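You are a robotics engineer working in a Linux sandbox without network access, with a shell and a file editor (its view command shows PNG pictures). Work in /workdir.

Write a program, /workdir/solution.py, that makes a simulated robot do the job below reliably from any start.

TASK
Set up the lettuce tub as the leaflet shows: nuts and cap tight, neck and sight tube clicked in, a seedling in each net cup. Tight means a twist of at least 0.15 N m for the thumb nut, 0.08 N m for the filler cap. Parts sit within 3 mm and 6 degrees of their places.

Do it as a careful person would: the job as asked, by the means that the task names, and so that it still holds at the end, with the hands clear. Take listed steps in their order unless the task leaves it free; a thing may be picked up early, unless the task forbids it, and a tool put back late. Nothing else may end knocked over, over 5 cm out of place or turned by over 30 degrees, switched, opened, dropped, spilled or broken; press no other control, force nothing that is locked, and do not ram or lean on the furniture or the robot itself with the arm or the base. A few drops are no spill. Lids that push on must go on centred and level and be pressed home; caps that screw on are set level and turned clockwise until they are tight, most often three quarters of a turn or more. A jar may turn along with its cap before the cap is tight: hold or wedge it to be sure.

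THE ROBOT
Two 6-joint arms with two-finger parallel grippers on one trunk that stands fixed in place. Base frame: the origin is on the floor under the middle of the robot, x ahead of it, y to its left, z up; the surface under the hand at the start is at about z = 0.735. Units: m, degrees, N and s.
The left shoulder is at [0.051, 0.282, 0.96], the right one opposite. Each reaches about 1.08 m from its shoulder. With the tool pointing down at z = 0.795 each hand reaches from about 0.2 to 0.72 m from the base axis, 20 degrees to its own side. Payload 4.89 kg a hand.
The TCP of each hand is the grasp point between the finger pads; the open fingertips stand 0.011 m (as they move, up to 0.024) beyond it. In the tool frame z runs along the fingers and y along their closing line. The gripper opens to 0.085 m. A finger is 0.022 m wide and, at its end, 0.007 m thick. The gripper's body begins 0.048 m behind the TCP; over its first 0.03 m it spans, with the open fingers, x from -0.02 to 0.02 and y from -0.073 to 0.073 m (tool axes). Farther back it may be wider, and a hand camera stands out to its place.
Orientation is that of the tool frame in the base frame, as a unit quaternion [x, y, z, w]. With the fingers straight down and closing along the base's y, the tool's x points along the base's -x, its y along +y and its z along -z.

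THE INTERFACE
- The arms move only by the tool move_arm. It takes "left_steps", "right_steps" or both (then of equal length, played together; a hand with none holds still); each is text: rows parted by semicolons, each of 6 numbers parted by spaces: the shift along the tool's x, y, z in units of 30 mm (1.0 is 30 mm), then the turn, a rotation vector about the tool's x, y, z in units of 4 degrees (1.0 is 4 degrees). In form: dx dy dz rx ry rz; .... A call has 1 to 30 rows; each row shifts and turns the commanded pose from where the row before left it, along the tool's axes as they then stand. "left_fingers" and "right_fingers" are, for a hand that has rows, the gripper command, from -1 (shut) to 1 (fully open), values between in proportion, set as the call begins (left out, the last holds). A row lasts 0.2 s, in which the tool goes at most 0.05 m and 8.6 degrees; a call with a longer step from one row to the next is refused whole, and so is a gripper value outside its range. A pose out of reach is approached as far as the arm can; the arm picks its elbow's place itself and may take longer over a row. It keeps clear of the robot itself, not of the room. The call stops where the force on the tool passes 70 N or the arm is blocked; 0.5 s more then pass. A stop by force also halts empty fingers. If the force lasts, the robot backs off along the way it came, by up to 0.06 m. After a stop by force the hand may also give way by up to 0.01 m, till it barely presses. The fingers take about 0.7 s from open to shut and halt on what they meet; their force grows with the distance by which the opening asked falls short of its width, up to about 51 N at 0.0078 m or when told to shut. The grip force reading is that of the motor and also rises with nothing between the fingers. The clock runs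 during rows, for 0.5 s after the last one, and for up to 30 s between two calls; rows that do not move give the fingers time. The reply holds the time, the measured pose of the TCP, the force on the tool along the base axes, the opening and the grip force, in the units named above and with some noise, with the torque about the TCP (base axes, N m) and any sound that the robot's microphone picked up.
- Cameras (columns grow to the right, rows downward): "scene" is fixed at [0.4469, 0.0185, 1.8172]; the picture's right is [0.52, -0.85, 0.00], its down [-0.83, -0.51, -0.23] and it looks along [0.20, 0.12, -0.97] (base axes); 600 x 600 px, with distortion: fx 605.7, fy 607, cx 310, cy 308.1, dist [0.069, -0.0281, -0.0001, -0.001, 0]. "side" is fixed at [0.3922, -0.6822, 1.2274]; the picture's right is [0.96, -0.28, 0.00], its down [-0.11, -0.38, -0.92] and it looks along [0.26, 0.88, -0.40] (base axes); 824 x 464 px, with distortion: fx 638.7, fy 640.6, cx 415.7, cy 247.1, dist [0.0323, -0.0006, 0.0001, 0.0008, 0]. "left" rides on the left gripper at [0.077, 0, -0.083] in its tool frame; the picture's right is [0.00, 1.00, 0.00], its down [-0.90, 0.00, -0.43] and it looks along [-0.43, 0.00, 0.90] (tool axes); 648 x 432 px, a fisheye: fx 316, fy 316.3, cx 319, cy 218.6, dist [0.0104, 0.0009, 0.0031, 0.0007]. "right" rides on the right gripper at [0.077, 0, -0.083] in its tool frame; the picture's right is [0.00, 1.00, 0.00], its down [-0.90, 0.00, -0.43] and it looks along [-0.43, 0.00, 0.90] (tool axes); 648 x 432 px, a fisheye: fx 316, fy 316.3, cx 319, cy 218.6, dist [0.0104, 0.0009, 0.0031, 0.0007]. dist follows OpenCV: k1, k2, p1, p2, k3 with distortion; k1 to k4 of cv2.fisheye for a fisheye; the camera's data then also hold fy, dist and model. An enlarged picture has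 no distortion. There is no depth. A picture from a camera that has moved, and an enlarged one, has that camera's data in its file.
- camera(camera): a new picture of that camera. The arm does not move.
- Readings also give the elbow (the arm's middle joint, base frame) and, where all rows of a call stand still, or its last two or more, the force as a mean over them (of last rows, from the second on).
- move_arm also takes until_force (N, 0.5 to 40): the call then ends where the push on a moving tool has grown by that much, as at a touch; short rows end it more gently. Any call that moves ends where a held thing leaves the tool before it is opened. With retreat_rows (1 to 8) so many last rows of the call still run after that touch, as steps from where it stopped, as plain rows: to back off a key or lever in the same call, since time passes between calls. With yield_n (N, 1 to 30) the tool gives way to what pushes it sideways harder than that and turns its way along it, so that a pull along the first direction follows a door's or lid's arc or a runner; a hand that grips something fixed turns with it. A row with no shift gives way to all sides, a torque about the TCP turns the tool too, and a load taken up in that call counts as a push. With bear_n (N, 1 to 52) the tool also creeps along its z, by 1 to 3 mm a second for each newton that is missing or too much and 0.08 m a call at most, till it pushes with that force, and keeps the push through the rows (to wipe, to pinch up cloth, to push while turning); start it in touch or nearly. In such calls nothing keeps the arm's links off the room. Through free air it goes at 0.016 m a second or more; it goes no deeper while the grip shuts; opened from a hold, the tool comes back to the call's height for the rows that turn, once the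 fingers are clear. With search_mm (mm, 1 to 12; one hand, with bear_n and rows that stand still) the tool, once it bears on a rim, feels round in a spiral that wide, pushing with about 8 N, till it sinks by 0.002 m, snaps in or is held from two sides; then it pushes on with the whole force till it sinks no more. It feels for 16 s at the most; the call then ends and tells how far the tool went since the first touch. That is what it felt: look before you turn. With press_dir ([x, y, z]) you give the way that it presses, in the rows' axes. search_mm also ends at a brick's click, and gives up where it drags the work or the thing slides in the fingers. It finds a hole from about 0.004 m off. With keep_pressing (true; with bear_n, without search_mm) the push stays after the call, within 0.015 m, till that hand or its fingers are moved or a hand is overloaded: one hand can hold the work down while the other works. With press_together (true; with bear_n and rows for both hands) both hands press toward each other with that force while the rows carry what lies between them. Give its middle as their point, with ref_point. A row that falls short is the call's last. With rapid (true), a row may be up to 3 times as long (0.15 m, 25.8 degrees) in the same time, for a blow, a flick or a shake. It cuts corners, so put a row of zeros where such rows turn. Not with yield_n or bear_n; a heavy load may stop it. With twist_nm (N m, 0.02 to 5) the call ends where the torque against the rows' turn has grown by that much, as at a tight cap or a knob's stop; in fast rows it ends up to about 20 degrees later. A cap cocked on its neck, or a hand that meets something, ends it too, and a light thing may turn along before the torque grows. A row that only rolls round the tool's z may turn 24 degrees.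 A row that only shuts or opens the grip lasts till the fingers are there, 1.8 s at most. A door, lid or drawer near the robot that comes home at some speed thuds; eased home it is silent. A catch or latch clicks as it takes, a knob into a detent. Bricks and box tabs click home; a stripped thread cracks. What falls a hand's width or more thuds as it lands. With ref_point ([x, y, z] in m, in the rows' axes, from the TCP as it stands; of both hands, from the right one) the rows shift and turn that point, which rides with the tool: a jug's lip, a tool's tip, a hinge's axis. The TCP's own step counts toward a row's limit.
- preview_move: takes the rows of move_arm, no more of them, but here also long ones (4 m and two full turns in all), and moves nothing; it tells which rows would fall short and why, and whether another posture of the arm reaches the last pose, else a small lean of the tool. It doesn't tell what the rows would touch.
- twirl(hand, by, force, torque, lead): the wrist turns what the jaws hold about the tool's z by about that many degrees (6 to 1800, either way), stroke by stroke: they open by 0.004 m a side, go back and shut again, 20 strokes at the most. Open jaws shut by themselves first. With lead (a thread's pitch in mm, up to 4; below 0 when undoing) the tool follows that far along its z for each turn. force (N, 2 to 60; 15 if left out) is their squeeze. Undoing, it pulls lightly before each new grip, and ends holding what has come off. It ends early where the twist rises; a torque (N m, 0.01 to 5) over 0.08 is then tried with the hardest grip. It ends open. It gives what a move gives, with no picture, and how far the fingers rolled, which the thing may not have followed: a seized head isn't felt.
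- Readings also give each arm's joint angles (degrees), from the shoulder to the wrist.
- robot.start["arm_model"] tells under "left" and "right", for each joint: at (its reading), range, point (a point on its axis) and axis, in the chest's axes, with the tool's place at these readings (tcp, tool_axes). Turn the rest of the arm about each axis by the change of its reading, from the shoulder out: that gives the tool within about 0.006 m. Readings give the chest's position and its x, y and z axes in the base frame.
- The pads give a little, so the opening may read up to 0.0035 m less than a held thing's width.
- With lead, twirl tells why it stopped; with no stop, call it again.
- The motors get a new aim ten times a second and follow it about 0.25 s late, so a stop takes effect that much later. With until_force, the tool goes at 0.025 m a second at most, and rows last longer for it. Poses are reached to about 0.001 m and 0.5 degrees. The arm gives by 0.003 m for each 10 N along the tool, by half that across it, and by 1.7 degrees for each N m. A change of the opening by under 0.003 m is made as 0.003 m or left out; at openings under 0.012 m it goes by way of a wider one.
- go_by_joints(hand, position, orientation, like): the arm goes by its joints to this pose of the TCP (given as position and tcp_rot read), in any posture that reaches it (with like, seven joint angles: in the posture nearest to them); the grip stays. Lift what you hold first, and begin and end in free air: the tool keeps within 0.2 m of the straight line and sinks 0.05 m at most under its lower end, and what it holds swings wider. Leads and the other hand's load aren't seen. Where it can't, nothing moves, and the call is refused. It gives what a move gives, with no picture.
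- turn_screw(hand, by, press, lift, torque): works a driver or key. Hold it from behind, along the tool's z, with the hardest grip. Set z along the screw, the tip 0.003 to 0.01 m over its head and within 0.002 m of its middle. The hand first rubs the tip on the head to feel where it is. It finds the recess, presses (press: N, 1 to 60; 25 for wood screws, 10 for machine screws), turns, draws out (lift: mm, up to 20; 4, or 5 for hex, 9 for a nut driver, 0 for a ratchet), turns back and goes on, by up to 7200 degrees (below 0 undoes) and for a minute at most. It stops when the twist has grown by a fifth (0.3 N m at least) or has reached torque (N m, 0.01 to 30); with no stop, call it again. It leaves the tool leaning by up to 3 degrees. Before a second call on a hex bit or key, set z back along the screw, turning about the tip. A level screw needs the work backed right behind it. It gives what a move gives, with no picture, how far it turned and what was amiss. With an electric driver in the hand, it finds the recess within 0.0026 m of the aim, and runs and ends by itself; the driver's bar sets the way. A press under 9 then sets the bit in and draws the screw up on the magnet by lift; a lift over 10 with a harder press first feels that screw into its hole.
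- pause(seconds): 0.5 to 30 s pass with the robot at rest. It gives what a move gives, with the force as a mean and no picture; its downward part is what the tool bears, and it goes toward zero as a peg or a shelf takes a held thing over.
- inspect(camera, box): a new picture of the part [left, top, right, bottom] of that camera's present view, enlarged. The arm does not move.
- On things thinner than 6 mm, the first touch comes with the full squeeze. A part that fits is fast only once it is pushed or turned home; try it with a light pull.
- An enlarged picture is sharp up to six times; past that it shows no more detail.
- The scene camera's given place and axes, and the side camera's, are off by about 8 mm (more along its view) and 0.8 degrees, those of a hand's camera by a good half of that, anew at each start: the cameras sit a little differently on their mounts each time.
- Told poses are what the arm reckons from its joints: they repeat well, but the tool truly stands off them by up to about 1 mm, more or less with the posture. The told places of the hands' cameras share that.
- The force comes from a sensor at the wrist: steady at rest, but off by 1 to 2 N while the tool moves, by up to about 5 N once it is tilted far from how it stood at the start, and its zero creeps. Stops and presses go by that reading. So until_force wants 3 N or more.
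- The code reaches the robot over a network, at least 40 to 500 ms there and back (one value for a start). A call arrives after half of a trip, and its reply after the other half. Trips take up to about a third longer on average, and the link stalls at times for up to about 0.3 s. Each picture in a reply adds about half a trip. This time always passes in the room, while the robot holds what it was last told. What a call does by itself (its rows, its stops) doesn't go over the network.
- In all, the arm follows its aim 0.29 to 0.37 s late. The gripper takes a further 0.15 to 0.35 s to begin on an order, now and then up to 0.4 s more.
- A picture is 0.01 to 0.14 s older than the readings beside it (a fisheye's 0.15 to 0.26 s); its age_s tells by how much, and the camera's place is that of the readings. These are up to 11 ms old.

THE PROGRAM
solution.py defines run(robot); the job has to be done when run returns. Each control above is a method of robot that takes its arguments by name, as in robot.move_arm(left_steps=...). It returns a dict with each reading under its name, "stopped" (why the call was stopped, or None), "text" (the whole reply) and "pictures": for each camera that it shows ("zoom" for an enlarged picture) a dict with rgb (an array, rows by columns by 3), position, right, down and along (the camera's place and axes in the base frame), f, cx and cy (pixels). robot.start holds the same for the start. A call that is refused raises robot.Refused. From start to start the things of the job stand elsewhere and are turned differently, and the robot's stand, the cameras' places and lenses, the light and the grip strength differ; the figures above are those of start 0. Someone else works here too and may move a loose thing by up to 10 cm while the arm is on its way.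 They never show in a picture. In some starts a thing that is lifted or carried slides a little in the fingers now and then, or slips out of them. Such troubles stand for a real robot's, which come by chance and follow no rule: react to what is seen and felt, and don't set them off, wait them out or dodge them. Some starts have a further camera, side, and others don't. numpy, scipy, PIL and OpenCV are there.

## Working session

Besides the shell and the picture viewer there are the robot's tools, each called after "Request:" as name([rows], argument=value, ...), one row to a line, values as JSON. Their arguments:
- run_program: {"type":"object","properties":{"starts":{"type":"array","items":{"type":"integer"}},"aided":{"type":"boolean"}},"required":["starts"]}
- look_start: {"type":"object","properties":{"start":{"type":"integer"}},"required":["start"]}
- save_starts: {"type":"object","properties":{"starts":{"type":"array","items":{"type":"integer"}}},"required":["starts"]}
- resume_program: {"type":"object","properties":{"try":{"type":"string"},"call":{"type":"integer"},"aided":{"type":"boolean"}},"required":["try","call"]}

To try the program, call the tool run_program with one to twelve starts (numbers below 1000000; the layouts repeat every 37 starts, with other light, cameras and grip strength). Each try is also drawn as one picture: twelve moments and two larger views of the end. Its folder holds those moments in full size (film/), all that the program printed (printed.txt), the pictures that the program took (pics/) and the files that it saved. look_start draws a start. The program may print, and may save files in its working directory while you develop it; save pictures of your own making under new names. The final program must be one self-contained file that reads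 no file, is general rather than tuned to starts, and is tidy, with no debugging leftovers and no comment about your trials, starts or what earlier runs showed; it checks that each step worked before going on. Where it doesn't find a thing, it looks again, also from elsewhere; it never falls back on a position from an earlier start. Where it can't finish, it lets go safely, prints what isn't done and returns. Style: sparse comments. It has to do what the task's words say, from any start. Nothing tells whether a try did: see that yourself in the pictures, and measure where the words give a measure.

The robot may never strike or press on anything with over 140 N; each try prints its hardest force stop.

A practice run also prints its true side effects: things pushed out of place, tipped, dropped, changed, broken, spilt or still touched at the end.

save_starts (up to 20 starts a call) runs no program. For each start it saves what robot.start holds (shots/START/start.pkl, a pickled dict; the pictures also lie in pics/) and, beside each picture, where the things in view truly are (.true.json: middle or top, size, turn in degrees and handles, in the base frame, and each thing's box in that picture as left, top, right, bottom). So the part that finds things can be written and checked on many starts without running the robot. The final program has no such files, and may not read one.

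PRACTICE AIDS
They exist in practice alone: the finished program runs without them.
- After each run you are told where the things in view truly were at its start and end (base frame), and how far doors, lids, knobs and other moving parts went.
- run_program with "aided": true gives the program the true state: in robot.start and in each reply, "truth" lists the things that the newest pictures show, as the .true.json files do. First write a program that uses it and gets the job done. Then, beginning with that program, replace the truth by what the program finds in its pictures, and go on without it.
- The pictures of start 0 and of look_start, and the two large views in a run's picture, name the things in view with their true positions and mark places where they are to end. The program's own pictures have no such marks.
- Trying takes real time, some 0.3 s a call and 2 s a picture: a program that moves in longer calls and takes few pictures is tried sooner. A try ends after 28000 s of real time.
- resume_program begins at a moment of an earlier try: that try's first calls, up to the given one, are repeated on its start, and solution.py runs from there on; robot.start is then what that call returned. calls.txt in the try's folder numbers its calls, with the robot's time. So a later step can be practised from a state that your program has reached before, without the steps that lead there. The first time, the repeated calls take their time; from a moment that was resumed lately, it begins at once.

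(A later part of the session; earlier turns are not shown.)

```bash
cd /workdir && cat src/0_base.py src/1_shapes.py src/2_vision.py
```

```text
"""Sets up the lettuce tub in the leaflet's order, with the two hand cameras as the only eyes."""
import re
from contextlib import suppress
from copy import copy
from functools import lru_cache
from itertools import product

import cv2
import numpy as np
from scipy.ndimage import gaussian_filter1d
from scipy.spatial.transform import Rotation

MM = 0.001
UP = np.array([0.0, 0.0, 1.0])
RNG = np.random.default_rng(0)


class Trouble(Exception):
    """A step did not work."""


# ---------------------------------------------------------------- geometry

def norm(v):
    return np.linalg.norm(v, axis=-1)


def unit(v):
    return v / np.maximum(norm(v), 1e-12)[..., None]


def dot(a, b):
    return np.sum(a * b, axis=-1)


def turn(vector):
    """Rotation matrices of rotation vectors in degrees."""
    return Rotation.from_rotvec(vector, degrees=True).as_matrix()


def turn_of(matrix):
    return Rotation.from_matrix(matrix).as_rotvec(degrees=True)


def angle(a, b):
    return np.degrees(np.arctan2(norm(np.cross(a, b)), dot(a, b)))


def frame(z, x):
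    """Axes with this z, and with x as near to the given one as can be."""
    z, x = np.broadcast_arrays(unit(z), x)
    y = unit(np.cross(z, x + [1e-7, 2e-7, 0]))
    return np.stack([np.cross(y, z), y, z], -1)


def heading(degrees):
    a = np.radians(degrees)
    return np.stack([np.cos(a), np.sin(a), 0 * a], -1)


def leaning(tilt, azimuth):
    t = np.radians(tilt)
    return np.sin(t)[..., None] * heading(azimuth) + np.cos(t)[..., None] * UP


def placed(points, p, R):
    """Points given in a frame, or in each of many frames, in the base frame."""
    return points @ np.swapaxes(R, -1, -2) + p[..., None, :]


# ---------------------------------------------------------------- shapes

# In the plane of log(red / green) and log(blue / green) each colour is a wedge: its direction, its half
# width at grey, how fast it widens, and its range, which is longer in shade. Then its log(lightness).
COLOURS = {
    'black': (125, 0.07, 0, (-0.12, 0.03), (-9, -0.22)),
    'dark': (200, 9, 0, (-9, 9), (-9, -0.8)),
    'soil': (-43, 0.05, 0.08, (0.08, 0.145), (-9, -0.3)),
    'leaf': (246, 0.0, 0.3, (0.25, 9), (-9, 9)),
    'green': (208, 0.0, 0.33, (0.25, 9), (-9, 9)),
    'yellow': (272, 0.0, 0.33, (0.2, 9), (-1.3, 9)),
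    'orange': (-44, 0.0, 0.35, (0.39, 9), (-1.6, 9)),
    'white': (125, 0.095, 0, (-0.11, 0.15), (-0.55, 9)),
    'blue': (133, 0.05, 0.2, (0.2, 9), (-9, 9)),
}
TABLE_HUE = (-0.157, 0, -0.05)
BLACK, DARK, SOIL, LEAF, GREEN, YELLOW, ORANGE, WHITE, BLUE, PIT = range(len(COLOURS) + 1)


def spread(weights, n):
    """n indices, spread in proportion to the weights."""
    total = np.cumsum(weights)
    return np.searchsorted(total, (np.arange(n) + 0.5) / n * total[-1])


class Lathe:
    """A solid of revolution about its z, given by its section: radius and height in mm."""

    def __init__(self, name, section, colours, rests=(), slotted=(), middle=None):
        self.name, self.rests, self.slotted = name, rests, slotted
        self.section = np.array(section) * MM
        self.colours = np.resize(colours, len(section))
        self.palette = np.setdiff1d(self.colours, (DARK, PIT))
        self.radius, self.height = self.section.max(0)
        self.middle = UP * (middle * MM if middle else self.height / 2)
        solid = np.zeros((1100, 300), np.uint8)
        cv2.fillPoly(solid, [np.round(self.section * 1e4 + [0, 20]).astype(np.int32)], 1)
        self.solid = solid > 0
        self.core = cv2.erode(solid, np.ones((3, 3), np.uint8)) > 0
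        self.hull = np.array([r * heading(a) + h * UP for r, h in self.section for a in np.arange(0.0, 360, 24)])
        around = np.pad(solid[::5, ::5], ((156, 160), (0, 160)))
        self.distances = cv2.distanceTransform(1 - around, cv2.DIST_L2, 0) / 2 - 0.25

    def distance(self, local):
        """How far points are from the solid, in mm and up to about 80."""
        rows, columns = self.distances.shape
        return self.distances[np.clip(2 * local[..., 2] + 160.5, 0, rows - 1).astype(int),
                              np.clip(2 * norm(local[..., :2]) + 0.5, 0, columns - 1).astype(int)]

    def sole(self, tilt):
        """Height of the middle over a level top that it rests on."""
        t = np.radians(np.asarray(tilt))[..., None]
        r, h = self.section.T
        return np.max(r * np.sin(t) + (self.middle[2] - h) * np.cos(t), -1)

    def surface(self, face, along, around):
        """Points, outward normals, and tangents round and along the axis."""
        start = self.section[face]
        dr, dh = (np.roll(self.section, -1, 0) - self.section)[face].T
        out = heading(around)
        points = (start[:, 0] + along * dr)[:, None] * out + (start[:, 1] + along * dh)[:, None] * UP
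        normal = unit(dh[:, None] * out - dr[:, None] * UP)
        return points, normal, np.cross(UP, out), unit(dr[:, None] * out + dh[:, None] * UP)

    def crosses(self, solid, points, rays, steps):
        trail = points[:, None] + rays[:, None] * steps[:, None]
        r = np.clip(norm(trail[..., :2]) * 1e4 + 0.5, 0, 299).astype(int)
        h = np.clip(trail[..., 2] * 1e4 + 20.5, 0, 1099).astype(int)
        return solid[h, r].any(1)

    @lru_cache(None)
    def look(self, tilt):
        """Edges, and spots within and round the outline, seen from this tilt towards x."""
        eye = self.middle + 0.2 * leaning(tilt, 0.0)
        steps = np.geomspace(0.4 * MM, self.height + self.radius, 50)
        edges, faces = [], []
        for i, ((r, h), (r2, h2)) in enumerate(zip(self.section, np.roll(self.section, -1, 0))):
            n = int(r * 3000)
            edges += [(i, 0, 360 * k / n, 0) for k in range(n)]
            n = int(np.hypot(r2 - r, h2 - h) / (2 * MM)) + 1
            faces += [(i, (k + 0.5) / n, a + 7 * k, np.hypot(r2 - r, h2 - h) * (r + r2) / n)
                      for k in range(n) for a in range(0, 360, 15)]
            cosine = (r + (r2 - r) / (h2 - h) * (eye[2] - h)) / max(eye[0], 1e-9) if h2 > h + MM else 2
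            if abs(cosine) < 1:
                edges += [(i, (k + 0.5) / n, s * np.degrees(np.arccos(cosine)), 1) for k in range(n) for s in (-1, 1)]
        face, along, around, limb = np.array(edges).T
        points, _, ring, line = self.surface(face.astype(int), along, around)
        tangent = np.where(limb[:, None] > 0, line, ring)
        rays = unit(eye - points)
        side = unit(np.cross(tangent, rays))
        filled = [self.crosses(self.solid, points + s * 0.6 * MM * side, rays, np.r_[-steps, steps]) for s in (-1, 1)]
        outward = side * (1.0 * filled[0] - filled[1])[:, None]
        colour = np.where(self.colours == DARK, self.colours[0], self.colours)
        colour = np.where(np.roll(colour, 1) == PIT, PIT, colour)[face.astype(int)]
        outward[colour == PIT] = heading(around[colour == PIT])
        seen = ~self.crosses(self.core, points, rays, steps) & (norm(np.cross(tangent, rays)) > 0.25)
        seen &= colour != LEAF
        outward[dot(outward, (points - self.middle) * [1, 1, 0.01]) < -0.1 * MM] = 0
        rim = spread(seen * norm(outward) * norm(np.cross(tangent, rays)) + 1e-9, 36)
        outer = points[rim] + outward[rim] * np.resize([1.5 * MM, 3 * MM], (36, 1)), colour[rim]
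        edges = [v[seen] for v in (points, tangent, outward, colour)]

        face, along, around, area = np.array(faces).T
        points, normal, _, _ = self.surface(face.astype(int), along, around)
        rays = unit(eye - points)
        shown = area * (np.maximum(dot(normal, rays), 0) * ~self.crosses(self.core, points, rays, steps) + 1e-6)
        shown[np.isin(face, self.slotted)] /= 8
        colour = self.colours[face.astype(int)]
        inner = spread(shown / np.sqrt(np.bincount(colour, shown)[colour]), 48)
        return edges, (np.r_[points[inner], outer[0]], np.r_[colour[inner], outer[1]])

    def facing(self, p, R, eye):
        sight = eye - p - R @ self.middle
        return 4 * np.round(angle(sight, R[..., 2]) / 4).astype(int), frame(R[..., 2], sight)

    def edges(self, p, R, eye):
        """Points, tangents, outward directions (zero within the outline) and colours."""
        tilt, axes = self.facing(p, R, eye)
        points, tangent, outward, colour = self.look(int(tilt))[0]
        return placed(points, p, axes), tangent @ axes.T, outward @ axes.T, colour

    def spots(self, p, R, eye):
        """For many poses: 48 points that show the given colours, then 36 that do not."""
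        tilt, axes = self.facing(p, R, eye)
        tilts, index = np.unique(tilt, return_inverse=True)
        points, colour = map(np.array, zip(*[self.look(int(t))[1] for t in tilts]))
        return placed(points[index], p, axes), colour[index]


def outline(half_x, half_y):
    """Points and outward normals round a rectangle given in mm."""
    points, normals = [], []
    for side, (depth, half) in enumerate([(half_x, half_y), (half_y, half_x)] * 2):
        out, along = heading(90.0 * side), heading(90.0 * side + 90)
        for t in np.linspace(9 - half, half - 9, int(half / 3)):
            points.append(depth * out + t * along)
            normals.append(out)
    return np.array(points) * MM, np.array(normals)


def circle(x, y, radius):
    """Points and inward normals round a hole given in mm."""
    out = heading(np.linspace(0, 360, int(14 + radius), endpoint=False))
    return ([x, y, 0] + radius * out) * MM, -out


def box_distance(local, box):
    """How far points are from a box given by its ranges of x, y and z."""
    beyond = np.maximum(np.array(box[::2]) - local, local - np.array(box[1::2]))
    return norm(np.maximum(beyond, 0)) + np.minimum(beyond.max(-1), 0)


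class Plate:
    """A box with its top at its own z = 0, given in mm by half its length and width and by its depth."""

    def __init__(self, name, colour, size, holes=(), lathes=(), boxes=()):
        x, y, depth = size
        self.name, self.colour, self.lathes = name, colour, lathes
        self.middle, self.radius = np.zeros(3), np.hypot(x, y) * MM
        self.boxes = boxes or [(-x, x, -y, y, -depth, 0)]
        self.hull = np.array(list(product(np.linspace(-x, x, 9), np.linspace(-y, y, 13), (0, -depth)))) * MM
        rim, outward = outline(x, y)
        self.rim, self.outward = map(np.concatenate, zip((rim, outward), *[circle(*hole) for hole in holes]))
        inner = np.array(list(product(np.linspace(5 - x, x - 5, 7), np.linspace(5 - y, y - 5, 9), [0])))
        for *at, radius in holes:
            inner = inner[norm(inner[:, :2] - at) > radius + 3]
        gaps = np.array([(*at, 0) for *at, radius in holes if radius > 5] * 2).reshape(-1, 3)
        outer = (rim + 5 * MM * outward)[spread(np.ones(len(rim)), 36 - len(gaps))]
        self.marks = np.r_[inner[spread(np.ones(len(inner)), 48)] * MM, gaps * MM, outer]

    def distance(self, local):
        return np.min([box_distance(local, box) for box in self.boxes], 0)

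    def edges(self, p, R, eye):
        sight = (eye - p) @ R
        clean = dot(sight - self.rim, self.outward) < 0
        out = self.outward[clean] @ R.T
        found = [(placed(self.rim[clean], p, R), np.cross(R[:, 2], out), out, np.full(len(out), self.colour))]
        for lathe, place in self.lathes:
            points, tangent, outward, colour = lathe.edges(p + R @ place * MM, R, eye)
            seen = (points - p) @ R[:, 2] > -15 * MM
            found.append([v[seen] for v in (points, tangent, 0 * outward, colour)])
        return [np.concatenate(v) for v in zip(*found)]

    def spots(self, p, R, eye):
        return placed(self.marks, p, R), np.full((len(p), len(self.marks)), self.colour)


STUDS = [(0, 128), (0, -128)]
RING_AT, NECK_AT = (-52, -100), (52, -100)
CUPS_AT = list(product((46, -46), (88, 26, -36)))
THREAD = 6  # mm that a nut or the cap runs down

STUD = Lathe('stud', [(0, 0), (8.6, 0), (8.6, 30), (3.1, 30), (3.1, 45.8), (2.1, 46.8), (0, 46.8)], BLUE)
TUB = Plate('tub', BLUE, (85.05, 139.8, 71), lathes=[(STUD, (*at, -29)) for at in STUDS],
            boxes=[(-85, -80, -140, 140, -71, 1), (80, 85, -140, 140, -71, 1), (-85, 85, -140, -135, -71, 1),
                   (-85, 85, 135, 140, -71, 1), (-9, 9, 119, 137, -71, 1), (-9, 9, -137, -119, -71, 1),
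                   (-3, 3, 125, 131, 0, 18), (-3, 3, -131, -125, 0, 18), (-85, 85, -140, 140, -71, -67.5)])
LID = Plate('lid', WHITE, (87, 142, 4),
            holes=[(*at, 3.5) for at in STUDS] + [(*at, 21) for at in CUPS_AT] + [(*NECK_AT, 12.1), (*RING_AT, 7.4)],
            boxes=[(-87, 87, -142, 142, -4, 0), (-6, 6, -31, 31, 0, 24)])
LEAFLET = Plate('leaflet', WHITE, (148.5, 210, 1), boxes=[(-154, 158, -218, 218, -130, 5)])

FLOAT = Lathe('float', [(0, 0), (15, 0), (15, 26.3), (12.1, 29.4), (2.5, 29.4), (2.5, 94.5), (0, 97)], ORANGE,
              rests=(0, 95), middle=18)
NUT = Lathe('thumb nut', [(0, 0), (3.2, 0), (8, 0), (8, 3), (12.6, 3), (12.6, 15), (3.2, 15), (0, 15)],
            [PIT] + [BLACK] * 5 + [PIT] * 2, rests=(0, 20, 45, 90, 135, 180))
TUBE = Lathe('sight tube', [(5, 0), (7.2, 0), (7.2, 5.9), (11.6, 5.9), (11.6, 11.1), (9, 11.1), (9, 30.8), (9, 50.9),
                            (9, 63), (8, 64), (0, 64), (0, 58), (5, 58)], WHITE, rests=(0, 93))
NECK = Lathe('filler neck', [(9.85, 0), (11.9, 0), (11.9, 7.5), (18.1, 7.5), (18.1, 10.4), (12.85, 10.4), (12.85, 25),
                             (9.85, 25)], [GREEN] * 7 + [DARK], rests=(0, 25, 50, 110, 180))
CAP = Lathe('filler cap', [(13.3, 0), (17.4, 0), (17.4, 14.2), (16.6, 15.3), (0, 15.3), (0, 13.3), (13.3, 13.3)],
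            YELLOW, rests=(0, 22, 90, 180))
CUP = Lathe('net cup', [(0, 0), (14.6, 0), (21.3, 34.4), (26, 34.4), (26, 36.9), (23.5, 36.9), (23.5, 46.4),
                        (20.4, 46.4), (19.2, 33), (13, 3), (0, 3)], BLACK, rests=(0, 20, 72, 180), slotted=(1, 8))
SEEDLING = Lathe('seedling', [(0, 0), (12.2, 0), (17.4, 50.7), (6, 50.7), (15, 70), (8, 80), (0, 80)],
                 [SOIL] * 3 + [LEAF] * 3 + [SOIL], rests=(0, 84))
CROWN = Lathe('leaves', [(0, 58), (10, 58), (21, 70), (21, 79), (12, 84), (0, 84)], LEAF)

# what shows of a cup in the lid, and of a seedling in a cup
COLLAR = Lathe('net cup', [(20.4, 34.4), (26, 34.4), (26, 36.9), (23.5, 36.9), (23.5, 46.4), (20.4, 46.4)], DARK)
SPROUT = Lathe('seedling', [(0, 45), (16.8, 45), (17.4, 50.7), (6, 50.7), (15, 70), (8, 80), (0, 80)],
               SEEDLING.colours)
MARKS = {FLOAT: FLOAT, CUP: COLLAR, SEEDLING: SPROUT}


class Thing:
    """A shape with its place p and axes R, how well it matched a picture, and how coarse that was."""

    def __init__(self, shape, p, R):
        self.shape, self.p, self.R = shape, p, R
        self.score, self.grain = 0.0, np.inf

    @property
    def axis(self):
        return self.R[:, 2]

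    @property
    def tilt(self):
        return angle(self.axis, UP)

    @property
    def middle(self):
        return self.p + self.R @ self.shape.middle

    @property
    def hull(self):
        return placed(self.shape.hull, self.p, self.R)

    def at(self, x, y, z):
        return self.p + self.R @ [x, y, z] * MM

    def local(self, points):
        return (points - self.p) @ self.R / MM

    def distance(self, points):
        return self.shape.distance(self.local(points))

    def seen_from(self, p, R):
        return Thing(self.shape, (self.p - p) @ R, R.T @ self.R)

    def carried_by(self, p, R):
        return Thing(self.shape, p + R @ self.p, R @ self.R)

    def move_with(self, before, after):
        moved = self.seen_from(before.p, before.R).carried_by(after.p, after.R)
        self.p, self.R = moved.p, moved.R

    def overlaps(self, other):
        return norm(self.middle - other.middle) < 0.7 * (self.shape.radius + other.shape.radius)

    def meets(self, other):
        """Whether the two cannot both be where they are thought to be."""
        core = self.p + np.linspace(0.2, 0.8, 7)[:, None] * self.shape.height * self.axis
        return other.distance(core).min() < 4

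    def copy(self, shape=None):
        return Thing(shape or self.shape, self.p, self.R)


# ---------------------------------------------------------------- vision

CAMERA_AT = np.array([77, 0, -83]) * MM
CAMERA_AXES = turn([0, -25.5, 0]) @ turn([0, 0, 90])
UNSURE = 0.35
SOIL_TINTS = np.array([[0.68, -1.41, 0.73], [0.73, -0.05, -0.68]]).T


def tip_depth(width):
    """How far the fingertips stand beyond the TCP."""
    return 0.0245 - 0.05715 + np.sqrt(0.05715 ** 2 - (width / 2 - 0.0054) ** 2)


class Camera:
    """What is learnt of a hand camera: how it sits off its told place, and its colour cast."""

    def __init__(self):
        self.shift, self.twist, self.cast = np.zeros(3), np.eye(3), np.zeros(3)


class View:
    """An enlarged picture from a hand camera."""

    def __init__(self, picture, camera, width):
        self.camera, self.width = camera, width
        self.rgb = np.ascontiguousarray(picture['rgb'], np.uint8)
        self.f, self.centre = picture['f'], np.array([picture['cx'], picture['cy']]) - 0.5
        self.told_eye = np.array(picture['position'])
        self.told_axes = frame(np.array(picture['along']), np.array(picture['right']))
        self.tool_R = self.told_axes @ CAMERA_AXES.T
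        self.tool_p = self.told_eye - self.tool_R @ CAMERA_AT
        self.weigh()

    @property
    def eye(self):
        return self.told_eye + self.told_axes @ self.camera.shift

    @property
    def axes(self):
        return self.told_axes @ self.camera.twist

    def project(self, points):
        local = (points - self.eye) @ self.axes
        return local[..., :2] * (self.f / np.maximum(local[..., 2:], 0.01)) + self.centre

    def rays(self, pixels):
        return unit(np.insert((pixels - self.centre) / self.f, 2, 1, -1)) @ self.axes.T

    def index(self, pixels):
        """Rows and columns; what lies outside the picture falls on its border."""
        column, row = np.moveaxis(np.clip(pixels + 0.5, 0, np.array(self.rgb.shape[1::-1]) - 1).astype(int), -1, 0)
        return row, column

    def cover(self, mask, points):
        pixels = np.clip(self.project(points), -9000, 9000).astype(np.int32)
        cv2.fillConvexPoly(mask, cv2.convexHull(pixels), 1)
        return mask

    def screen(self, things):
        """From now on what lies within the outlines of these things counts as hidden."""
        self.hidden = self.blind.astype(np.uint8)
        for thing in things:
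            self.cover(self.hidden, thing.hull)

    def grain(self, thing):
        return norm(thing.middle - self.eye) / self.f / max(self.shows(thing), 0.01) ** 4

    def allows(self, thing):
        """Whether the thing shows where it is thought to be, or may be hidden there."""
        return likeness(thing.shape, thing.p[None], thing.R[None], [self])[0] > 0.65 * self.shows(thing) - 0.2

    def shows(self, thing):
        """The share of a thing that is in plain sight."""
        points = thing.shape.spots(thing.p[None], thing.R[None], self.eye)[0][0, :48]
        return 1 - self.hidden[self.index(self.project(points))].mean()

    def log(self):
        return np.log(cv2.GaussianBlur(self.rgb.astype(np.float32), (0, 0), 0.8) + 12)

    def weigh(self):
        """Marks what the fingers hide, and rates how well each pixel shows each colour."""
        blind = np.pad(np.zeros(np.array(self.rgb.shape[:2]) - 6, np.uint8), 3, constant_values=1)
        y, z = self.width / 2 / MM, tip_depth(self.width) / MM
        for side in (-1, 1):
            for half, corners in ((12, [(y - 1, z + 1), (y + 9, z + 1), (y + 16, z - 20), (y - 1, z - 38)]),
                                  (15, [(y - 1, z - 38), (y + 16, z - 20), (y + 33, z - 48), (68, -80), (10, -80)])):
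                points = np.array([(s * half, side * a, b) for a, b in corners for s in (-1, 1)]) * MM
                self.cover(blind, placed(points, self.tool_p, self.tool_R))
        self.blind, self.hidden = blind > 0, blind
        red, green, blue = np.moveaxis(self.log() - self.camera.cast.astype(np.float32), -1, 0)
        light = (red + green + blue) / 3
        red, blue, light = red - green, blue - green, light - np.percentile(light[~self.blind][::7], 70)
        self.evidence = np.empty((PIT + 1, *light.shape), np.uint8)
        size = int(0.009 * self.f / (self.eye[2] - 0.75)) | 1
        pits = cv2.morphologyEx(light, cv2.MORPH_BLACKHAT, np.ones((size, size)))
        self.evidence[PIT] = 255 * np.clip((pits - 0.1) / 0.25, 0, 1)
        for layer, (hue, width, widening, strength, lightness) in zip(self.evidence, COLOURS.values()):
            c, s, _ = heading(hue).tolist()
            along, across = c * red + s * blue, np.abs(c * blue - s * red)
            margin = np.min([width + widening * along - across, along - strength[0], strength[1] - along - 0.15 * light,
                             (light - lightness[0]) / 6, (lightness[1] - light) / 6], 0)
            layer[:] = 255 * np.clip(0.5 + margin / 0.05, 0, 1)

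    def tell_from_shade(self, thing, sure=False):
        """Takes what counts as soil from a lying plug, which is greyer and less yellow than wood in shade."""
        if thing.shape is not SEEDLING or thing.tilt < 30:
            return
        tints, soil = cv2.GaussianBlur(self.log() @ SOIL_TINTS, (0, 0), 2), self.evidence[SOIL]
        own = tints[self.cover(np.zeros_like(soil), thing.hull) * soil > 128]
        if len(own) > 20:
            own = own[own[:, 0] > np.percentile(own[:, 0], 40)]
            hue, strength = np.moveaxis(tints - np.median(own, 0), -1, 0)
            alike = np.clip((0.06 - np.abs(strength)) / 0.02, 0, 1) if sure else soil / 255
            soil[:] = 255 * np.clip((hue + 0.038) / 0.02, 0, alike)

    def sample(self, pixels):
        x, y = np.moveaxis(pixels.astype(np.float32), -1, 0)
        return cv2.remap(self.rgb, x, y, cv2.INTER_LINEAR, borderMode=cv2.BORDER_REPLICATE).astype(np.float32)


def balance(views, table):
    """Sets their camera's colour cast from points on the bare table."""
    shades = []
    for view in views:
        index = view.index(view.project(table))
        shades.append(view.log()[index][~view.blind[index]])
    shades = np.concatenate(shades)
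    views[0].camera.cast = np.median(shades - shades[:, 1:2], 0) - TABLE_HUE
    for view in views:
        view.weigh()


def likeness(shape, p, R, views):
    """For many poses, how well the shape's colours fill its outline and stop there."""
    total = 0
    for view in views:
        points, colour = shape.spots(p, R, view.eye)
        index = view.index(view.project(points))
        evidence = np.where(view.hidden[index], UNSURE, view.evidence[(colour, *index)] / 255)
        beyond = evidence[:, 48:] * np.where(colour[:, 48:] == SOIL, 0.35, 0.7)  # shadows pass for soil
        total = total + evidence[:, :48].mean(1) - beyond.mean(1)
    return total / len(views)


def settle(thing, views, slack, axes=np.eye(3)):
    """Shakes a thing into the pose of best likeness; slack is in mm along and degrees about the axes."""
    shape, mean, scatter = thing.shape, np.zeros(6), np.eye(6)
    for _ in range(5):
        steps = RNG.multivariate_normal(mean, scatter, 100)
        steps[0] = mean
        R = turn(steps[:, 3:] * slack[3:] @ axes.T) @ thing.R
        p = thing.middle + steps[:, :3] * slack[:3] @ axes.T * MM - R @ shape.middle
        scores = likeness(shape, p, R, views)
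        best = np.argsort(0.01 * dot(steps, steps) - scores)[:15]
        mean, scatter = steps[best].mean(0), 0.7 * np.cov(steps[best].T) + 0.3 * scatter
    thing.p, thing.R, thing.score = p[best[0]], R[best[0]], scores[best[0]]


def match(thing, view, reach):
    """Finds the thing's edges in a view: points, normals of their planes of sight, weights, outline's length."""
    points, tangent, outward, colour = thing.shape.edges(thing.p, thing.R, view.eye)
    pixels = view.project(points)
    keep = view.hidden[view.index(pixels)] == 0
    if not keep.any():
        return np.zeros((0, 3)), np.zeros((0, 3)), np.zeros(0), 0
    points, tangent, outward, colour, pixels = (v[keep] for v in (points, tangent, outward, colour, pixels))
    along = unit(view.project(points + 1e-4 * tangent) - pixels)
    across = along[:, ::-1] * [1, -1]
    facing = np.sign(dot(view.project(points + 1e-4 * outward) - pixels, across))
    span = max(reach * MM * view.f / norm(thing.middle - view.eye), 1.5)
    pitch = max(0.5, span / 12)
    t = pitch * np.arange(-int(span / pitch) - 8, int(span / pitch) + 9)
    line = pixels[:, None] + t[:, None] * across[:, None]
    shades = sum(view.sample(line + k * pitch * along[:, None]) for k in (-2, 0, 2)) / 3
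    change = gaussian_filter1d(shades, 1.8, 1, 1) / np.sqrt(shades.mean(2, keepdims=True) + 20)
    evidence = view.evidence[(colour[:, None], *view.index(line))] / 255
    beyond = facing[:, None] * t > 0
    own, other = (np.einsum('nt,ntc->nc', w / w.sum(1, keepdims=True), shades)
                  for w in ((evidence ** 2 + 0.01) * (1.05 - beyond), ((1 - evidence) ** 2 + 0.01) * (0.05 + beyond)))
    key = other - own
    key = unit(key - own * (dot(own, key) / (dot(own, own) + 3600))[:, None])  # blind to shading
    inner = facing[:, None] == 0
    slope = np.where(inner, norm(change), np.maximum(facing[:, None] * dot(change, key[:, None]), 0))
    drop = np.clip(-10 * facing[:, None] * gaussian_filter1d(evidence, 4, 1, 1), 0, 1)
    worth = np.minimum(slope / 0.3, 1) * np.where(inner, 0.5 if reach < 1.5 else 0.1, 0.15 + drop)
    peak = (slope >= np.roll(slope, 1, 1)) & (slope > np.roll(slope, -1, 1)) & (np.abs(t) <= span)
    worth = worth * (peak & (view.hidden[view.index(line)] == 0))
    i = np.clip(np.argmax(worth * np.sqrt(slope) * np.exp(-0.7 * (t / span) ** 2), 1), 1, len(t) - 2)
    row = np.arange(len(i))
    a, b, c = (slope[row, i + k] for k in (-1, 0, 1))
    found = t[i] + pitch * np.clip(0.5 * (a - c) / np.minimum(a - 2 * b + c, -1e-9), -1, 1)
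    normal = unit(np.cross(view.rays(pixels + found[:, None] * across), tangent))
    return points, normal, worth[row, i], np.count_nonzero(facing)


def align(thing, views, slack, axes=np.eye(3), reaches=(3, 2, 1.2, 0.8, 0.6), camera=None):
    """Fits a thing's edges, and a camera's seat if one is given. Returns a rating of the fit, near 1 if good."""
    start, unknowns = thing.copy(), 12 if camera else 6
    prior = np.diag(1 / np.r_[slack, 6, 6, 6, 1, 1, 1][:unknowns] ** 2)
    for reach in reaches:
        rows, gaps, worth, outline = [], [], [], 0
        for view in views:
            points, normal, weight, outer = match(thing, view, reach)
            outline += outer
            lever, sight = np.cross(points - thing.middle, normal), points - view.eye
            if isinstance(thing.shape, Lathe):  # a spin about its own axis does not show
                lever -= np.outer(lever @ thing.axis, thing.axis)
            rows.append(np.c_[normal @ axes, np.radians(lever @ axes / MM),
                              -normal @ view.told_axes, np.radians(np.cross(normal, sight) @ view.told_axes / MM)])
            gaps.append(dot(normal, sight) / MM)
            worth.append(weight)
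        rows, gaps, worth = np.concatenate(rows)[:, :unknowns], np.concatenate(gaps), np.concatenate(worth)
        if len(gaps) < 12:
            return 0.0
        gone = np.r_[(thing.middle - start.middle) @ axes / MM, turn_of(thing.R @ start.R.T) @ axes]
        if camera:
            gone = np.r_[gone, camera.shift / MM, turn_of(camera.twist)]
        step = np.zeros(unknowns)
        for scale in (0.8, 0.4, 0.25, 0.25):
            weight = worth / (1 + ((gaps + rows @ step) / (scale * reach)) ** 2) * 1200 * len(views) / len(gaps)
            step = -np.linalg.solve(rows.T * weight @ rows + prior, rows.T * weight @ gaps + prior @ gone)
        middle = thing.middle + axes @ step[:3] * MM
        thing.R = turn(axes @ step[3:6]) @ thing.R
        thing.p = middle - thing.R @ thing.shape.middle
        if camera:
            camera.shift, camera.twist = camera.shift + step[6:9] * MM, turn(step[9:]) @ camera.twist
    fits = np.minimum(worth / 0.3, 1) / (1 + ((gaps + rows @ step) / max(0.35, 0.4 * reach)) ** 2)
    return (np.sum(fits) - 0.3 * len(fits)) / (0.5 * max(outline, 12))


def locate(shape, centre, distance, yaws, views):
    """Finds a level plate within some distance of a point, and turned by one of the yaws."""
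    steps = np.arange(-distance, distance, 0.012)
    x, y, yaw = np.array(list(product(steps, steps, yaws))).T
    p, R = centre + np.c_[x, y, 0 * x], turn(yaw[:, None] * UP)
    scores = np.concatenate([likeness(shape, p[i:i + 2000], R[i:i + 2000], views) for i in range(0, len(p), 2000)])
    thing = Thing(shape, p[np.argmax(scores)], R[np.argmax(scores)])
    settle(thing, views, np.array([6, 6, 0.1, 0.01, 0.01, 4]))
    return thing
```

```bash
cd /workdir && cat src/3_bench.py src/4_arm.py
```

```text
# ---------------------------------------------------------------- the bench

# Boxes in mm from the middle of the tub's rim: their ranges of x, y and z.
TABLE = (-385, 430, -650, 550, -999, -79)
BOARD = (-120, 210, -430, 430, -99, -70)
BASIN = (-85, 85, -140, 140, -99, -66.5)
SOCKET = (157, 177, -384, -364, -99, -66.5)
CLOTH = (-95, 145, -650, -436, -99, -35)
RACK = (150, 190, -200, 200, -99, -60)
HOLDERS = [(150, 180, -308, -272, -99, -61), (147, 183, -397, -353, -99, -61)]
CLEATS = [(-100, -85, -82, 82, -99, -58), (85, 100, -82, 82, -99, -58), (-52, 52, -154, -140, -99, -58),
          (-52, 52, 140, 154, -99, -58)]
WALLS = [(425, 999, -999, 999, -999, 999), (-999, 999, 540, 999, -999, 999)]
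FIXTURES = [TABLE, BOARD, CLOTH, RACK, *HOLDERS, *CLEATS, *WALLS]
LID_TOP = 6
COUNTS = {CUP: 6, SEEDLING: 6, FLOAT: 1, NECK: 1, CAP: 1, NUT: 2, TUBE: 1}
FLAT = np.array([1, 1, 0.005, 0.001, 0.001, 0.001])


def within(local, box, margin=0):
    x, y = local[..., 0], local[..., 1]
    return (x > box[0] - margin) & (x < box[1] + margin) & (y > box[2] - margin) & (y < box[3] + margin)


def tilted(tilts, step):
    """Axes with these tilts, towards all sides; and the tilt of each."""
    tilts, azimuths = np.array([(t, a) for t in tilts for a in range(0, 360, step if t % 180 else 360)], float).T
    return frame(leaning(tilts, azimuths), heading(azimuths + 90)), tilts


class Bench:
    """What is known of the things on the table."""

    def __init__(self, tub):
        self.tub, self.lid, self.loose, self.fitted, self.missing = tub, None, [], [], None
        self.leaflet = Thing(LEAFLET, tub.at(305, 15, 54), tub.R @ turn([0, -61.5, 0]))

    @property
    def closed(self):
        return self.lid in self.fitted

    def all(self, shape):
        return [t for t in [self.lid] + self.loose if t and t.shape is shape]

    def done(self, shape):
        return [t for t in self.fitted if t.shape is shape]

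    def goal(self, shape, at):
        base = self.lid if self.closed else self.tub
        return Thing(shape, base.at(*at), base.R)

    def ground(self, points):
        local = self.tub.local(points)
        places = [within(local, box) for box in (BASIN, SOCKET, BOARD)]
        heights = [LID_TOP if self.closed else BASIN[5], SOCKET[5], BOARD[5]]
        return self.tub.p[2] + MM * np.select(places, heights, TABLE[5])

    def clearance(self, points, *but):
        """How far points are from everything known, in mm and up to about 80. CROWN leaves out the leaf tips."""
        local = self.tub.local(points)
        low, high = local.reshape(-1, 3).min(0), local.reshape(-1, 3).max(0)
        found = np.full(points.shape[:-1], 99.0)
        for box in FIXTURES:
            if np.all(box[::2] < high + 30) and np.all(box[1::2] > low - 30):
                found = np.minimum(found, box_distance(local, box))
        things = {self.tub, self.leaflet, self.lid, *self.loose, *self.fitted} - {None, *but}
        for thing in things | {t.copy(CROWN) for t in things if t.shape is SEEDLING and CROWN not in but}:
            corners = self.tub.local(thing.hull)
            near = np.all((local > corners.min(0) - 80) & (local < corners.max(0) + 80), -1)
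            found[near] = np.minimum(found[near], thing.distance(points[near]))
        return found

    def screen(self, view, thing=None):
        """Counts as hidden what the other known things may cover."""
        things = [t for t in self.loose + self.fitted if t is not thing]
        if thing and thing.middle[2] < self.tub.p[2]:
            view.screen(things)
        else:
            view.screen([t for t in things if t.shape is not LID and not (thing and t in self.done(CUP))])

    def cover_leaflet(self, view, mask):
        stand = [self.leaflet.at(-5, y, -150) for y in (-250, 250)]
        return view.cover(mask, np.r_[1.05 * self.leaflet.hull - 0.05 * self.leaflet.p, stand])

    def find_leaflet(self, views):
        along = np.arange(-320, 320, 2)
        foot, white = np.array([self.leaflet.at(-135, y, 0) for y in along]), 0
        for view in views:
            view.screen([self.tub])
            index = view.index(view.project(foot))
            white = white + (view.evidence[WHITE][index] / 255 - 0.5) * ~view.blind[index]
        self.leaflet.p = self.leaflet.at(0, along[np.argmax(np.convolve(white, np.ones(210), 'same'))], 0)
        align(self.leaflet, views, np.array([5, 5, 0.1, 0.01, 0.01, 1]), reaches=(10, 6, 4, 2))

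    def blind_to(self, shape, view):
        """The part of a view in which a shape cannot be made out."""
        mask = self.cover_leaflet(view, view.hidden.copy())
        for white in {self.tub, self.lid} - {None} if shape is TUBE else ():
            view.cover(mask, white.hull)
        return mask

    def guesses(self, shape, view):
        """Poses at rest for which the shape's middle lies among its colours."""
        shut = self.blind_to(shape, view)
        step = max(int(0.4 * min(shape.radius, 0.02) * view.f / (view.eye[2] - self.tub.p[2] + 0.07)), 3)
        near = cv2.blur(view.evidence[shape.palette].max(0) * (1 - shut), (3 * step, 3 * step))
        return self.rests(shape, view, np.argwhere(near[::step, ::step] > 70)[:, ::-1] * float(step))

    def rests(self, shape, view, pixels):
        """The poses at rest in which the shape's middle shows at these pixels."""
        rays = view.rays(pixels)
        rays = rays[rays[:, 2] < -0.3][:, None]
        R, tilts = tilted(shape.rests, 10 if shape is FLOAT else 30)
        floor = self.tub.p[2] + MM * (LID_TOP if self.closed else TABLE[5])
        for _ in range(3):
            middle = view.eye + rays * ((floor + shape.sole(tilts) - view.eye[2]) / rays[..., 2])[..., None]
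            floor = self.ground(middle)
        local = self.tub.local(middle)
        seed, rest = np.nonzero(within(local, TABLE, -30) & ~within(local, CLOTH) & (local[..., 0] < 330))
        return middle[seed, rest] - R[rest] @ shape.middle, R[rest]

    def best_pose(self, shape, p, R, scores, views):
        """Tries the ways of resting near the best guess, and lets the edges choose."""
        middle, axis, stereo = p + R @ shape.middle, R[..., 2], len(views) > 1
        upright = (axis[:, 2] > 0.99) & (np.abs(p[:, 2] - self.ground(p)) < MM)
        near = norm(middle - middle[np.argmax(scores)]) < 0.012 + shape.height / 4
        left, found = np.where(near & (scores > scores.max() - 0.35), 1 + scores + upright, -1), []
        while left.max() > 0 and len(found) < (8 if stereo else 4):
            i = np.argmax(left)
            left[upright if upright[i] else angle(axis, axis[i]) < (45 if stereo else 65)] = -1
            thing = Thing(shape, p[i], R[i])
            slack = 3 * FLAT if upright[i] else np.array([3, 3, 3 if stereo else 1, 10, 10, 10])
            settle(thing, views, slack)
            edges = align(thing, views, slack / (1 if stereo else 3), reaches=(2, 1.2, 0.9, 0.7)[:3 + stereo])
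            thing.score = likeness(shape, thing.p[None], thing.R[None], views)[0]
            usual = 0.05 * (thing.tilt < 120) + upright[i] * (0.04 if stereo else 0.22)
            found.append((thing.score + 0.3 * edges + usual, thing))
        return max(found, key=lambda v: v[0])[1]

    def enough(self, shape):
        """The least likeness that counts as a find; it is less for a part that has long been missing."""
        return 0.45 if shape is self.missing else 0.55

    def keep(self, thing, view):
        self.screen(view, thing)
        if not self.closed:
            view.cover(view.hidden, self.tub.hull)
        if view.allows(thing) and not any(thing.overlaps(other) for other in self.loose):
            self.loose.append(thing)

    def scan(self, view):
        """Brings the list of loose things up to date with a view."""
        known, self.loose = sorted(self.loose, key=lambda t: norm(t.middle - view.eye)), []
        view.screen([])
        for thing in [t for t in known if view.grain(t) > t.grain]:
            self.keep(thing, view)
        self.screen(view)
        guesses = {shape: self.guesses(shape, view) for shape, count in COUNTS.items() if count > len(self.done(shape))}
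        for margin, shape in product((0.17, 0), guesses):
            (p, R), enough = guesses[shape], self.enough(shape) + margin
            while len(p):
                scores = likeness(shape, p, R, [view])
                p, R, scores = (v[scores > 0.3] for v in (p, R, scores))
                if not len(p) or scores.max() < enough - 0.2:
                    break
                thing = self.best_pose(shape, p, R, scores, [view])
                if thing.score < enough:
                    break
                thing.grain = view.grain(thing) * (0.85 / thing.score) ** 4
                self.loose.append(thing)
                view.cover(view.hidden, thing.hull)
            guesses[shape] = p, R
        for thing in known:
            self.keep(thing, view)

    def stand_up(self, thing, views, floor):
        """Refits a thing as standing straight at a height."""
        thing.p, thing.R = thing.middle * [1, 1, 0] + floor * UP, frame(UP, thing.R[:, 0])
        align(thing, views, 2 * FLAT, reaches=(2, 1.2, 0.8, 0.6))

    def lay_down(self, thing):
        """Sets a thing on the ground if it seems to be sunk, or to float a little."""
        gap = np.min(thing.hull[:, 2] - self.ground(thing.hull))
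        thing.p = thing.p - min(np.clip(gap, 0, 2.5 * MM), thing.hull[:, 2].min() - self.ground(thing.middle)) * UP

    def face_leaves(self, thing, views):
        """Turns a standing seedling's x along its longest leaves."""
        yaws = np.arange(0.0, 360, 10)
        tips = thing.p + MM * np.array([r * heading(yaws) + h * UP for r, h in product((15, 17, 19), (70, 74, 78))])
        leafy = np.min([view.evidence[LEAF][view.index(view.project(tips))] for view in views], 0).mean(0)
        x, y, _ = leafy @ heading(2 * yaws)
        thing.R = turn(np.degrees(np.arctan2(y, x)) / 2 * UP)

    def study(self, thing, views):
        """Works out from two views how a thing lies."""
        shape = thing.shape
        self.loose = [t for t in self.loose if t is thing or t.score > thing.score or not t.meets(thing)]
        for view in views:
            self.screen(view, thing)
            if shape is TUBE:
                view.hidden = self.blind_to(shape, view)
            view.tell_from_shade(thing)
        p, R = map(np.concatenate, zip(self.guesses(shape, views[-1]), ([thing.p], [thing.R]),
                                       *[self.rests(shape, view, view.project(thing.middle[None])) for view in views]))
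        near = norm(p + R @ shape.middle - thing.middle) < 0.015 + shape.height / 2
        p, R = p[near], R[near]
        sight = thing.middle - views[-1].eye
        p, R = np.r_[p, p + 6 * MM * sight / sight[2]], np.r_[R, R]
        found = self.best_pose(shape, p, R, likeness(shape, p, R, views), views)
        thing.p, thing.R, thing.score = found.p, found.R, found.score
        floor = min(self.ground(thing.p + 6 * MM * heading(np.arange(0.0, 360, 45))), key=lambda z: abs(z - thing.p[2]))
        if thing.tilt < 8 and abs(thing.p[2] - floor) < 8 * MM:
            self.stand_up(thing, views, self.ground(thing.p) if shape is SEEDLING else floor)
            if shape is SEEDLING:
                self.face_leaves(thing, views)
        else:
            thing.R = frame(thing.axis, UP)
            self.lay_down(thing)

    def confirm(self, thing, view, earlier):
        """Refines a thing's pose with the last view before the grip."""
        before = thing.copy()
        self.screen(view, thing)
        if thing.shape is LID:
            align(thing, [view], np.array([3, 3, 0.5, 0.3, 0.3, 1]))
        elif thing.tilt < 1:
            settle(thing, [view], 1.5 * FLAT)
            self.stand_up(thing, [view], before.p[2])
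        else:
            for seen in earlier + [view]:
                seen.tell_from_shade(thing, sure=True)
            align(thing, earlier + [view, view], np.array([2, 2, 2, 6, 6, 6]))
        thing.score = likeness(thing.shape, thing.p[None], thing.R[None], [view])[0]
        if thing.shape is not LID and thing.tilt >= 1:
            self.lay_down(thing)
        least = (self.enough(thing.shape) + 0.05) * view.shows(thing) - 0.1
        if thing.score < least or norm(thing.middle - before.middle) > 8 * MM:
            raise Trouble(f'the {thing.shape.name} is no longer where it was')

    def find_lid(self, views):
        """Looks for the lid on the table, and then on the tub."""
        self.lid = None
        for height, screened in ((-55, [self.tub]), (18, [])):
            points, level = [], self.tub.at(0, 0, height)[2]
            for view in views:
                view.screen(screened)
                self.cover_leaflet(view, view.hidden)
                white = cv2.erode(view.evidence[WHITE] * (1 - view.hidden), np.ones((15, 15)))
                rays = view.rays(np.argwhere(white[::6, ::6] > 200)[:, ::-1] * 6.0)
                points.append(view.eye + rays * ((level - view.eye[2]) / rays[:, 2:]))
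            points = np.concatenate(points)
            points = points[within(self.tub.local(points), TABLE, -45)]
            if len(points) > 100:
                lid = locate(LID, np.median(points, 0), 0.09, np.arange(0.0, 360, 6), views)
                if lid.score < 0.7 or not screened:
                    settle(lid, views, np.array([5, 5, 12, 8, 8, 3]))
                rating = align(lid, views, np.array([9, 9, 4, 3, 3, 5]), reaches=(9, 6, 4, 2.5, 1.5, 1))
                if lid.score + 0.2 * rating > 0.66:
                    self.lid = lid
                    return

    def track(self, goal, view, held):
        """Moves a goal with the cup or the lid that it lies in, to where a view shows that."""
        if goal.shape is SEEDLING:
            base, riders = min(self.done(CUP), key=lambda t: norm(t.p - goal.p)).copy(COLLAR), [goal]
            slack, reaches = 2 * FLAT, (3, 2, 1.2, 0.8, 0.6)
            view.screen(self.done(SEEDLING) + [held.copy(CROWN)])
        else:
            base, riders = self.lid.copy(), self.fitted + [goal]
            slack, reaches = 3 * FLAT + [0, 0, 1.5, 0, 0, 1], (6, 4, 2.5, 1.5, 1, 0.7)
            self.screen(view)
        view.cover(view.hidden, held.hull)
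        seen = base.copy()
        if align(seen, [view], slack, reaches=reaches) > 0.5 or goal.shape is SEEDLING:
            seen.p = seen.p * [1, 1, 0] + base.p * UP
            for thing in riders:
                thing.move_with(base, seen)

    def shows_in_place(self, goal, view):
        mark = goal.copy(MARKS[goal.shape])
        view.screen([t.copy(mark.shape) for t in self.done(goal.shape) if t is not goal])
        settle(mark, [view], 1.5 * FLAT)
        return mark.score > 0.55 and norm(mark.p - goal.p) < 5 * MM


# ---------------------------------------------------------------- arms

OPEN = 0.085


@lru_cache(None)
def gripper(opening):
    """Spheres that fill the hand at an opening in mm: their centres in the tool frame and radii in mm."""
    y, tip = opening / 2, tip_depth(opening * MM) / MM
    half = [(x, y + t, tip, 0) for x in (-11, -5.5, 0, 5.5, 11) for t in (0, 7)]
    half += [(x, y + t, tip - back, 0) for back, thick in ((8, 9), (18, 12), (30, 14))
             for x in (-11, 0, 11) for t in (0, thick)]
    half += [(0, y + 10, tip - 40, 11), (0, y + 20, tip - 51, 13), (0, y / 2 + 30, -64, 20), (0, 20, -68, 20)]
    spheres = np.array([(x, side * y, z, r) for x, y, z, r in half for side in (-1, 1)]
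                       + [(0, 0, z, 42) for z in (-110, -150, -190)]
                       + [(82, 0, -100, 26), (52, 0, -104, 20), (-42, 0, -102, 22), (0, 0, -242, 58)])
    return spheres[:, :3] * MM, spheres[:, 3]


class Arm:
    """One arm with its hand and camera. Poses are those of the TCP as the camera's data give it."""

    def __init__(self, robot, side, sounds):
        self.robot, self.side, self.mirror = robot, side, 1 if side == 'left' else -1
        self.shoulder = np.array([0.06, 0.42 * self.mirror, 0.96])
        self.camera, self.bias, self.load, self.sounds = Camera(), np.zeros(3), None, sounds
        self.read(robot.start)

    def read(self, reply):
        self.p = np.array(reply[self.side + '_position']) + self.bias
        self.R = Rotation.from_quat(reply[self.side + '_tcp_rot']).as_matrix()
        self.torque = np.array(reply[self.side + '_wrist_torque'])
        self.width, self.squeeze = reply[self.side + '_gripper_width'], reply[self.side + '_grasp_force']
        self.stopped = reply.get('stopped') or ''
        self.sounds += re.findall('snap|pop', str(reply.get('heard')))

    def call(self, control, **arguments):
        try:
            return getattr(self.robot, control)(**arguments)
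        except self.robot.Refused as refusal:
            raise Trouble(f'the robot refused: {refusal}') from refusal

    @property
    def held(self):
        return self.load.carried_by(self.p, self.R)

    def wrist(self, p, z):
        """The direction of the wrist's middle link, its two joints, and how much reach is left."""
        out = p - 0.242 * z - self.shoulder
        aside = np.arcsin(np.minimum(0.134 / norm(out[..., :2]), 1))
        ahead = heading(np.degrees(np.arctan2(out[..., 1], out[..., 0]) + self.mirror * aside))
        left = np.cross(UP, ahead)
        link = unit(np.cross(z, left))
        joint = out - 0.1 * link
        joints = self.shoulder + np.stack([joint, joint + 0.127 * self.mirror * left], -2)
        return link, joints, 0.816 - np.hypot(dot(joint, ahead), joint[..., 2])

    def spare(self, p, z):
        """How far a pose lies within the room that the arm works in."""
        wrist = (p - 0.242 * z)[..., :2]
        own, other = (norm(wrist - self.shoulder[:2] * [1, side]) for side in (1, -1))
        return np.min([self.wrist(p, z)[2], wrist[..., 0] - 0.21, self.mirror * wrist[..., 1] + 0.28,
                       own - 0.295, other - 0.35], 0)

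    def roll(self, p, R):
        link = self.wrist(p, R[..., 2])[0]
        return np.degrees(np.arctan2(dot(link, R[..., 1]), -dot(link, R[..., 0])))

    def axes(self, p, z, roll):
        return frame(z, -self.wrist(p, z)[0]) @ turn(np.multiply.outer(roll, UP))

    def body(self, p, R, opening):
        """Spheres that fill the hand and the wrist in these poses."""
        centres, radii = gripper(round(opening / MM))
        return np.concatenate([placed(centres, p, R), self.wrist(p, R[..., 2])[1]], -2), np.r_[radii, 62, 66]

    def play(self, rows, opening=None, **options):
        if opening is not None:
            options[self.side + '_fingers'] = float(np.clip(2 * opening / OPEN - 1, -1, 1))
        for first in range(0, len(rows), 30):
            text = ';'.join(' '.join(f'{v:.5f}' for v in row) for row in rows[first:first + 30])
            self.read(self.call('move_arm', **{self.side + '_steps': text}, **options))
            if self.stopped:
                break

    def follow(self, p, R, still=2, **options):
        """Goes through the poses, one to a row."""
        p, R = np.r_[[self.p], p], np.r_[[self.R], R]
        shifts = np.einsum('nij,ni->nj', R[:-1], np.diff(p, axis=0)) / 0.03
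        turns = turn_of(np.swapaxes(R[:-1], 1, 2) @ R[1:]) / 4
        self.play(np.r_[np.c_[shifts, turns], np.zeros((still, 6))], **options)

    def line(self, p, R=None, step=0.03, **options):
        swing = turn_of(self.R.T @ (self.R if R is None else R))
        t = np.linspace(0, 1, int(max(norm(p - self.p) / step, norm(swing) / 6)) + 2)[1:, None]
        self.follow(self.p + t * (p - self.p), self.R @ turn(t * swing), **options)

    def adjust(self, p, R):
        """Comes to rest at a pose close by."""
        for _ in range(3):
            if norm((p - self.p) * [1, 1, 0.6]) < 0.6 * MM and norm(turn_of(self.R.T @ R)) < 0.4:
                break
            self.line(p, R)

    def feel_down(self, z, slow=0.0, force=4):
        """Goes straight down to a height, slowly at the end. Tells whether it touched something."""
        fast = max(self.p[2] - z - slow, 0)
        drops = np.r_[np.linspace(0, fast, int(fast / 0.005) + 2)[1:],
                      np.linspace(fast, self.p[2] - z, int(slow / 0.0016) + 2)[1:]]
        self.follow(self.p - drops[:, None] * UP, np.tile(self.R, (len(drops), 1, 1)), until_force=force)
        return bool(self.stopped)

    def press(self, force, rows=8, **options):
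        self.play(np.zeros((rows, 6)), bear_n=force, **options)

    def grip(self, opening):
        self.play(np.zeros((1, 6)), opening)
        if self.stopped:
            self.play(np.zeros((1, 6)), opening)

    def twirl(self, by, lead, **options):
        """Returns how far in mm the turns made would take a thread."""
        reply = self.call('twirl', hand=self.side, by=by, lead=lead, force=20, **options)
        self.read(reply)
        return abs(float(reply.get('fingers rolled', 0)) * lead) / 360

    def look(self, centre, half):
        """An enlarged picture of the square round a point."""
        corners = centre + half * np.array(list(product((-1, 0, 1), (-1, 0, 1), (0,))))
        sight = (corners - self.p - self.R @ CAMERA_AT) @ self.R @ CAMERA_AXES
        pixels = [324, 216] + 317 * unit(sight[:, :2]) * np.arctan2(norm(sight[:, :2]), sight[:, 2])[:, None]
        box = np.r_[np.clip(pixels.min(0), 0, [580, 370]), np.clip(pixels.max(0), 60, [648, 432])]
        reply = self.call('inspect', camera=self.side, box=[int(v) for v in box])
        view = View(reply['pictures']['zoom'], self.camera, self.width)
        self.bias, self.p = self.bias + view.tool_p - self.p, view.tool_p
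        return view
```

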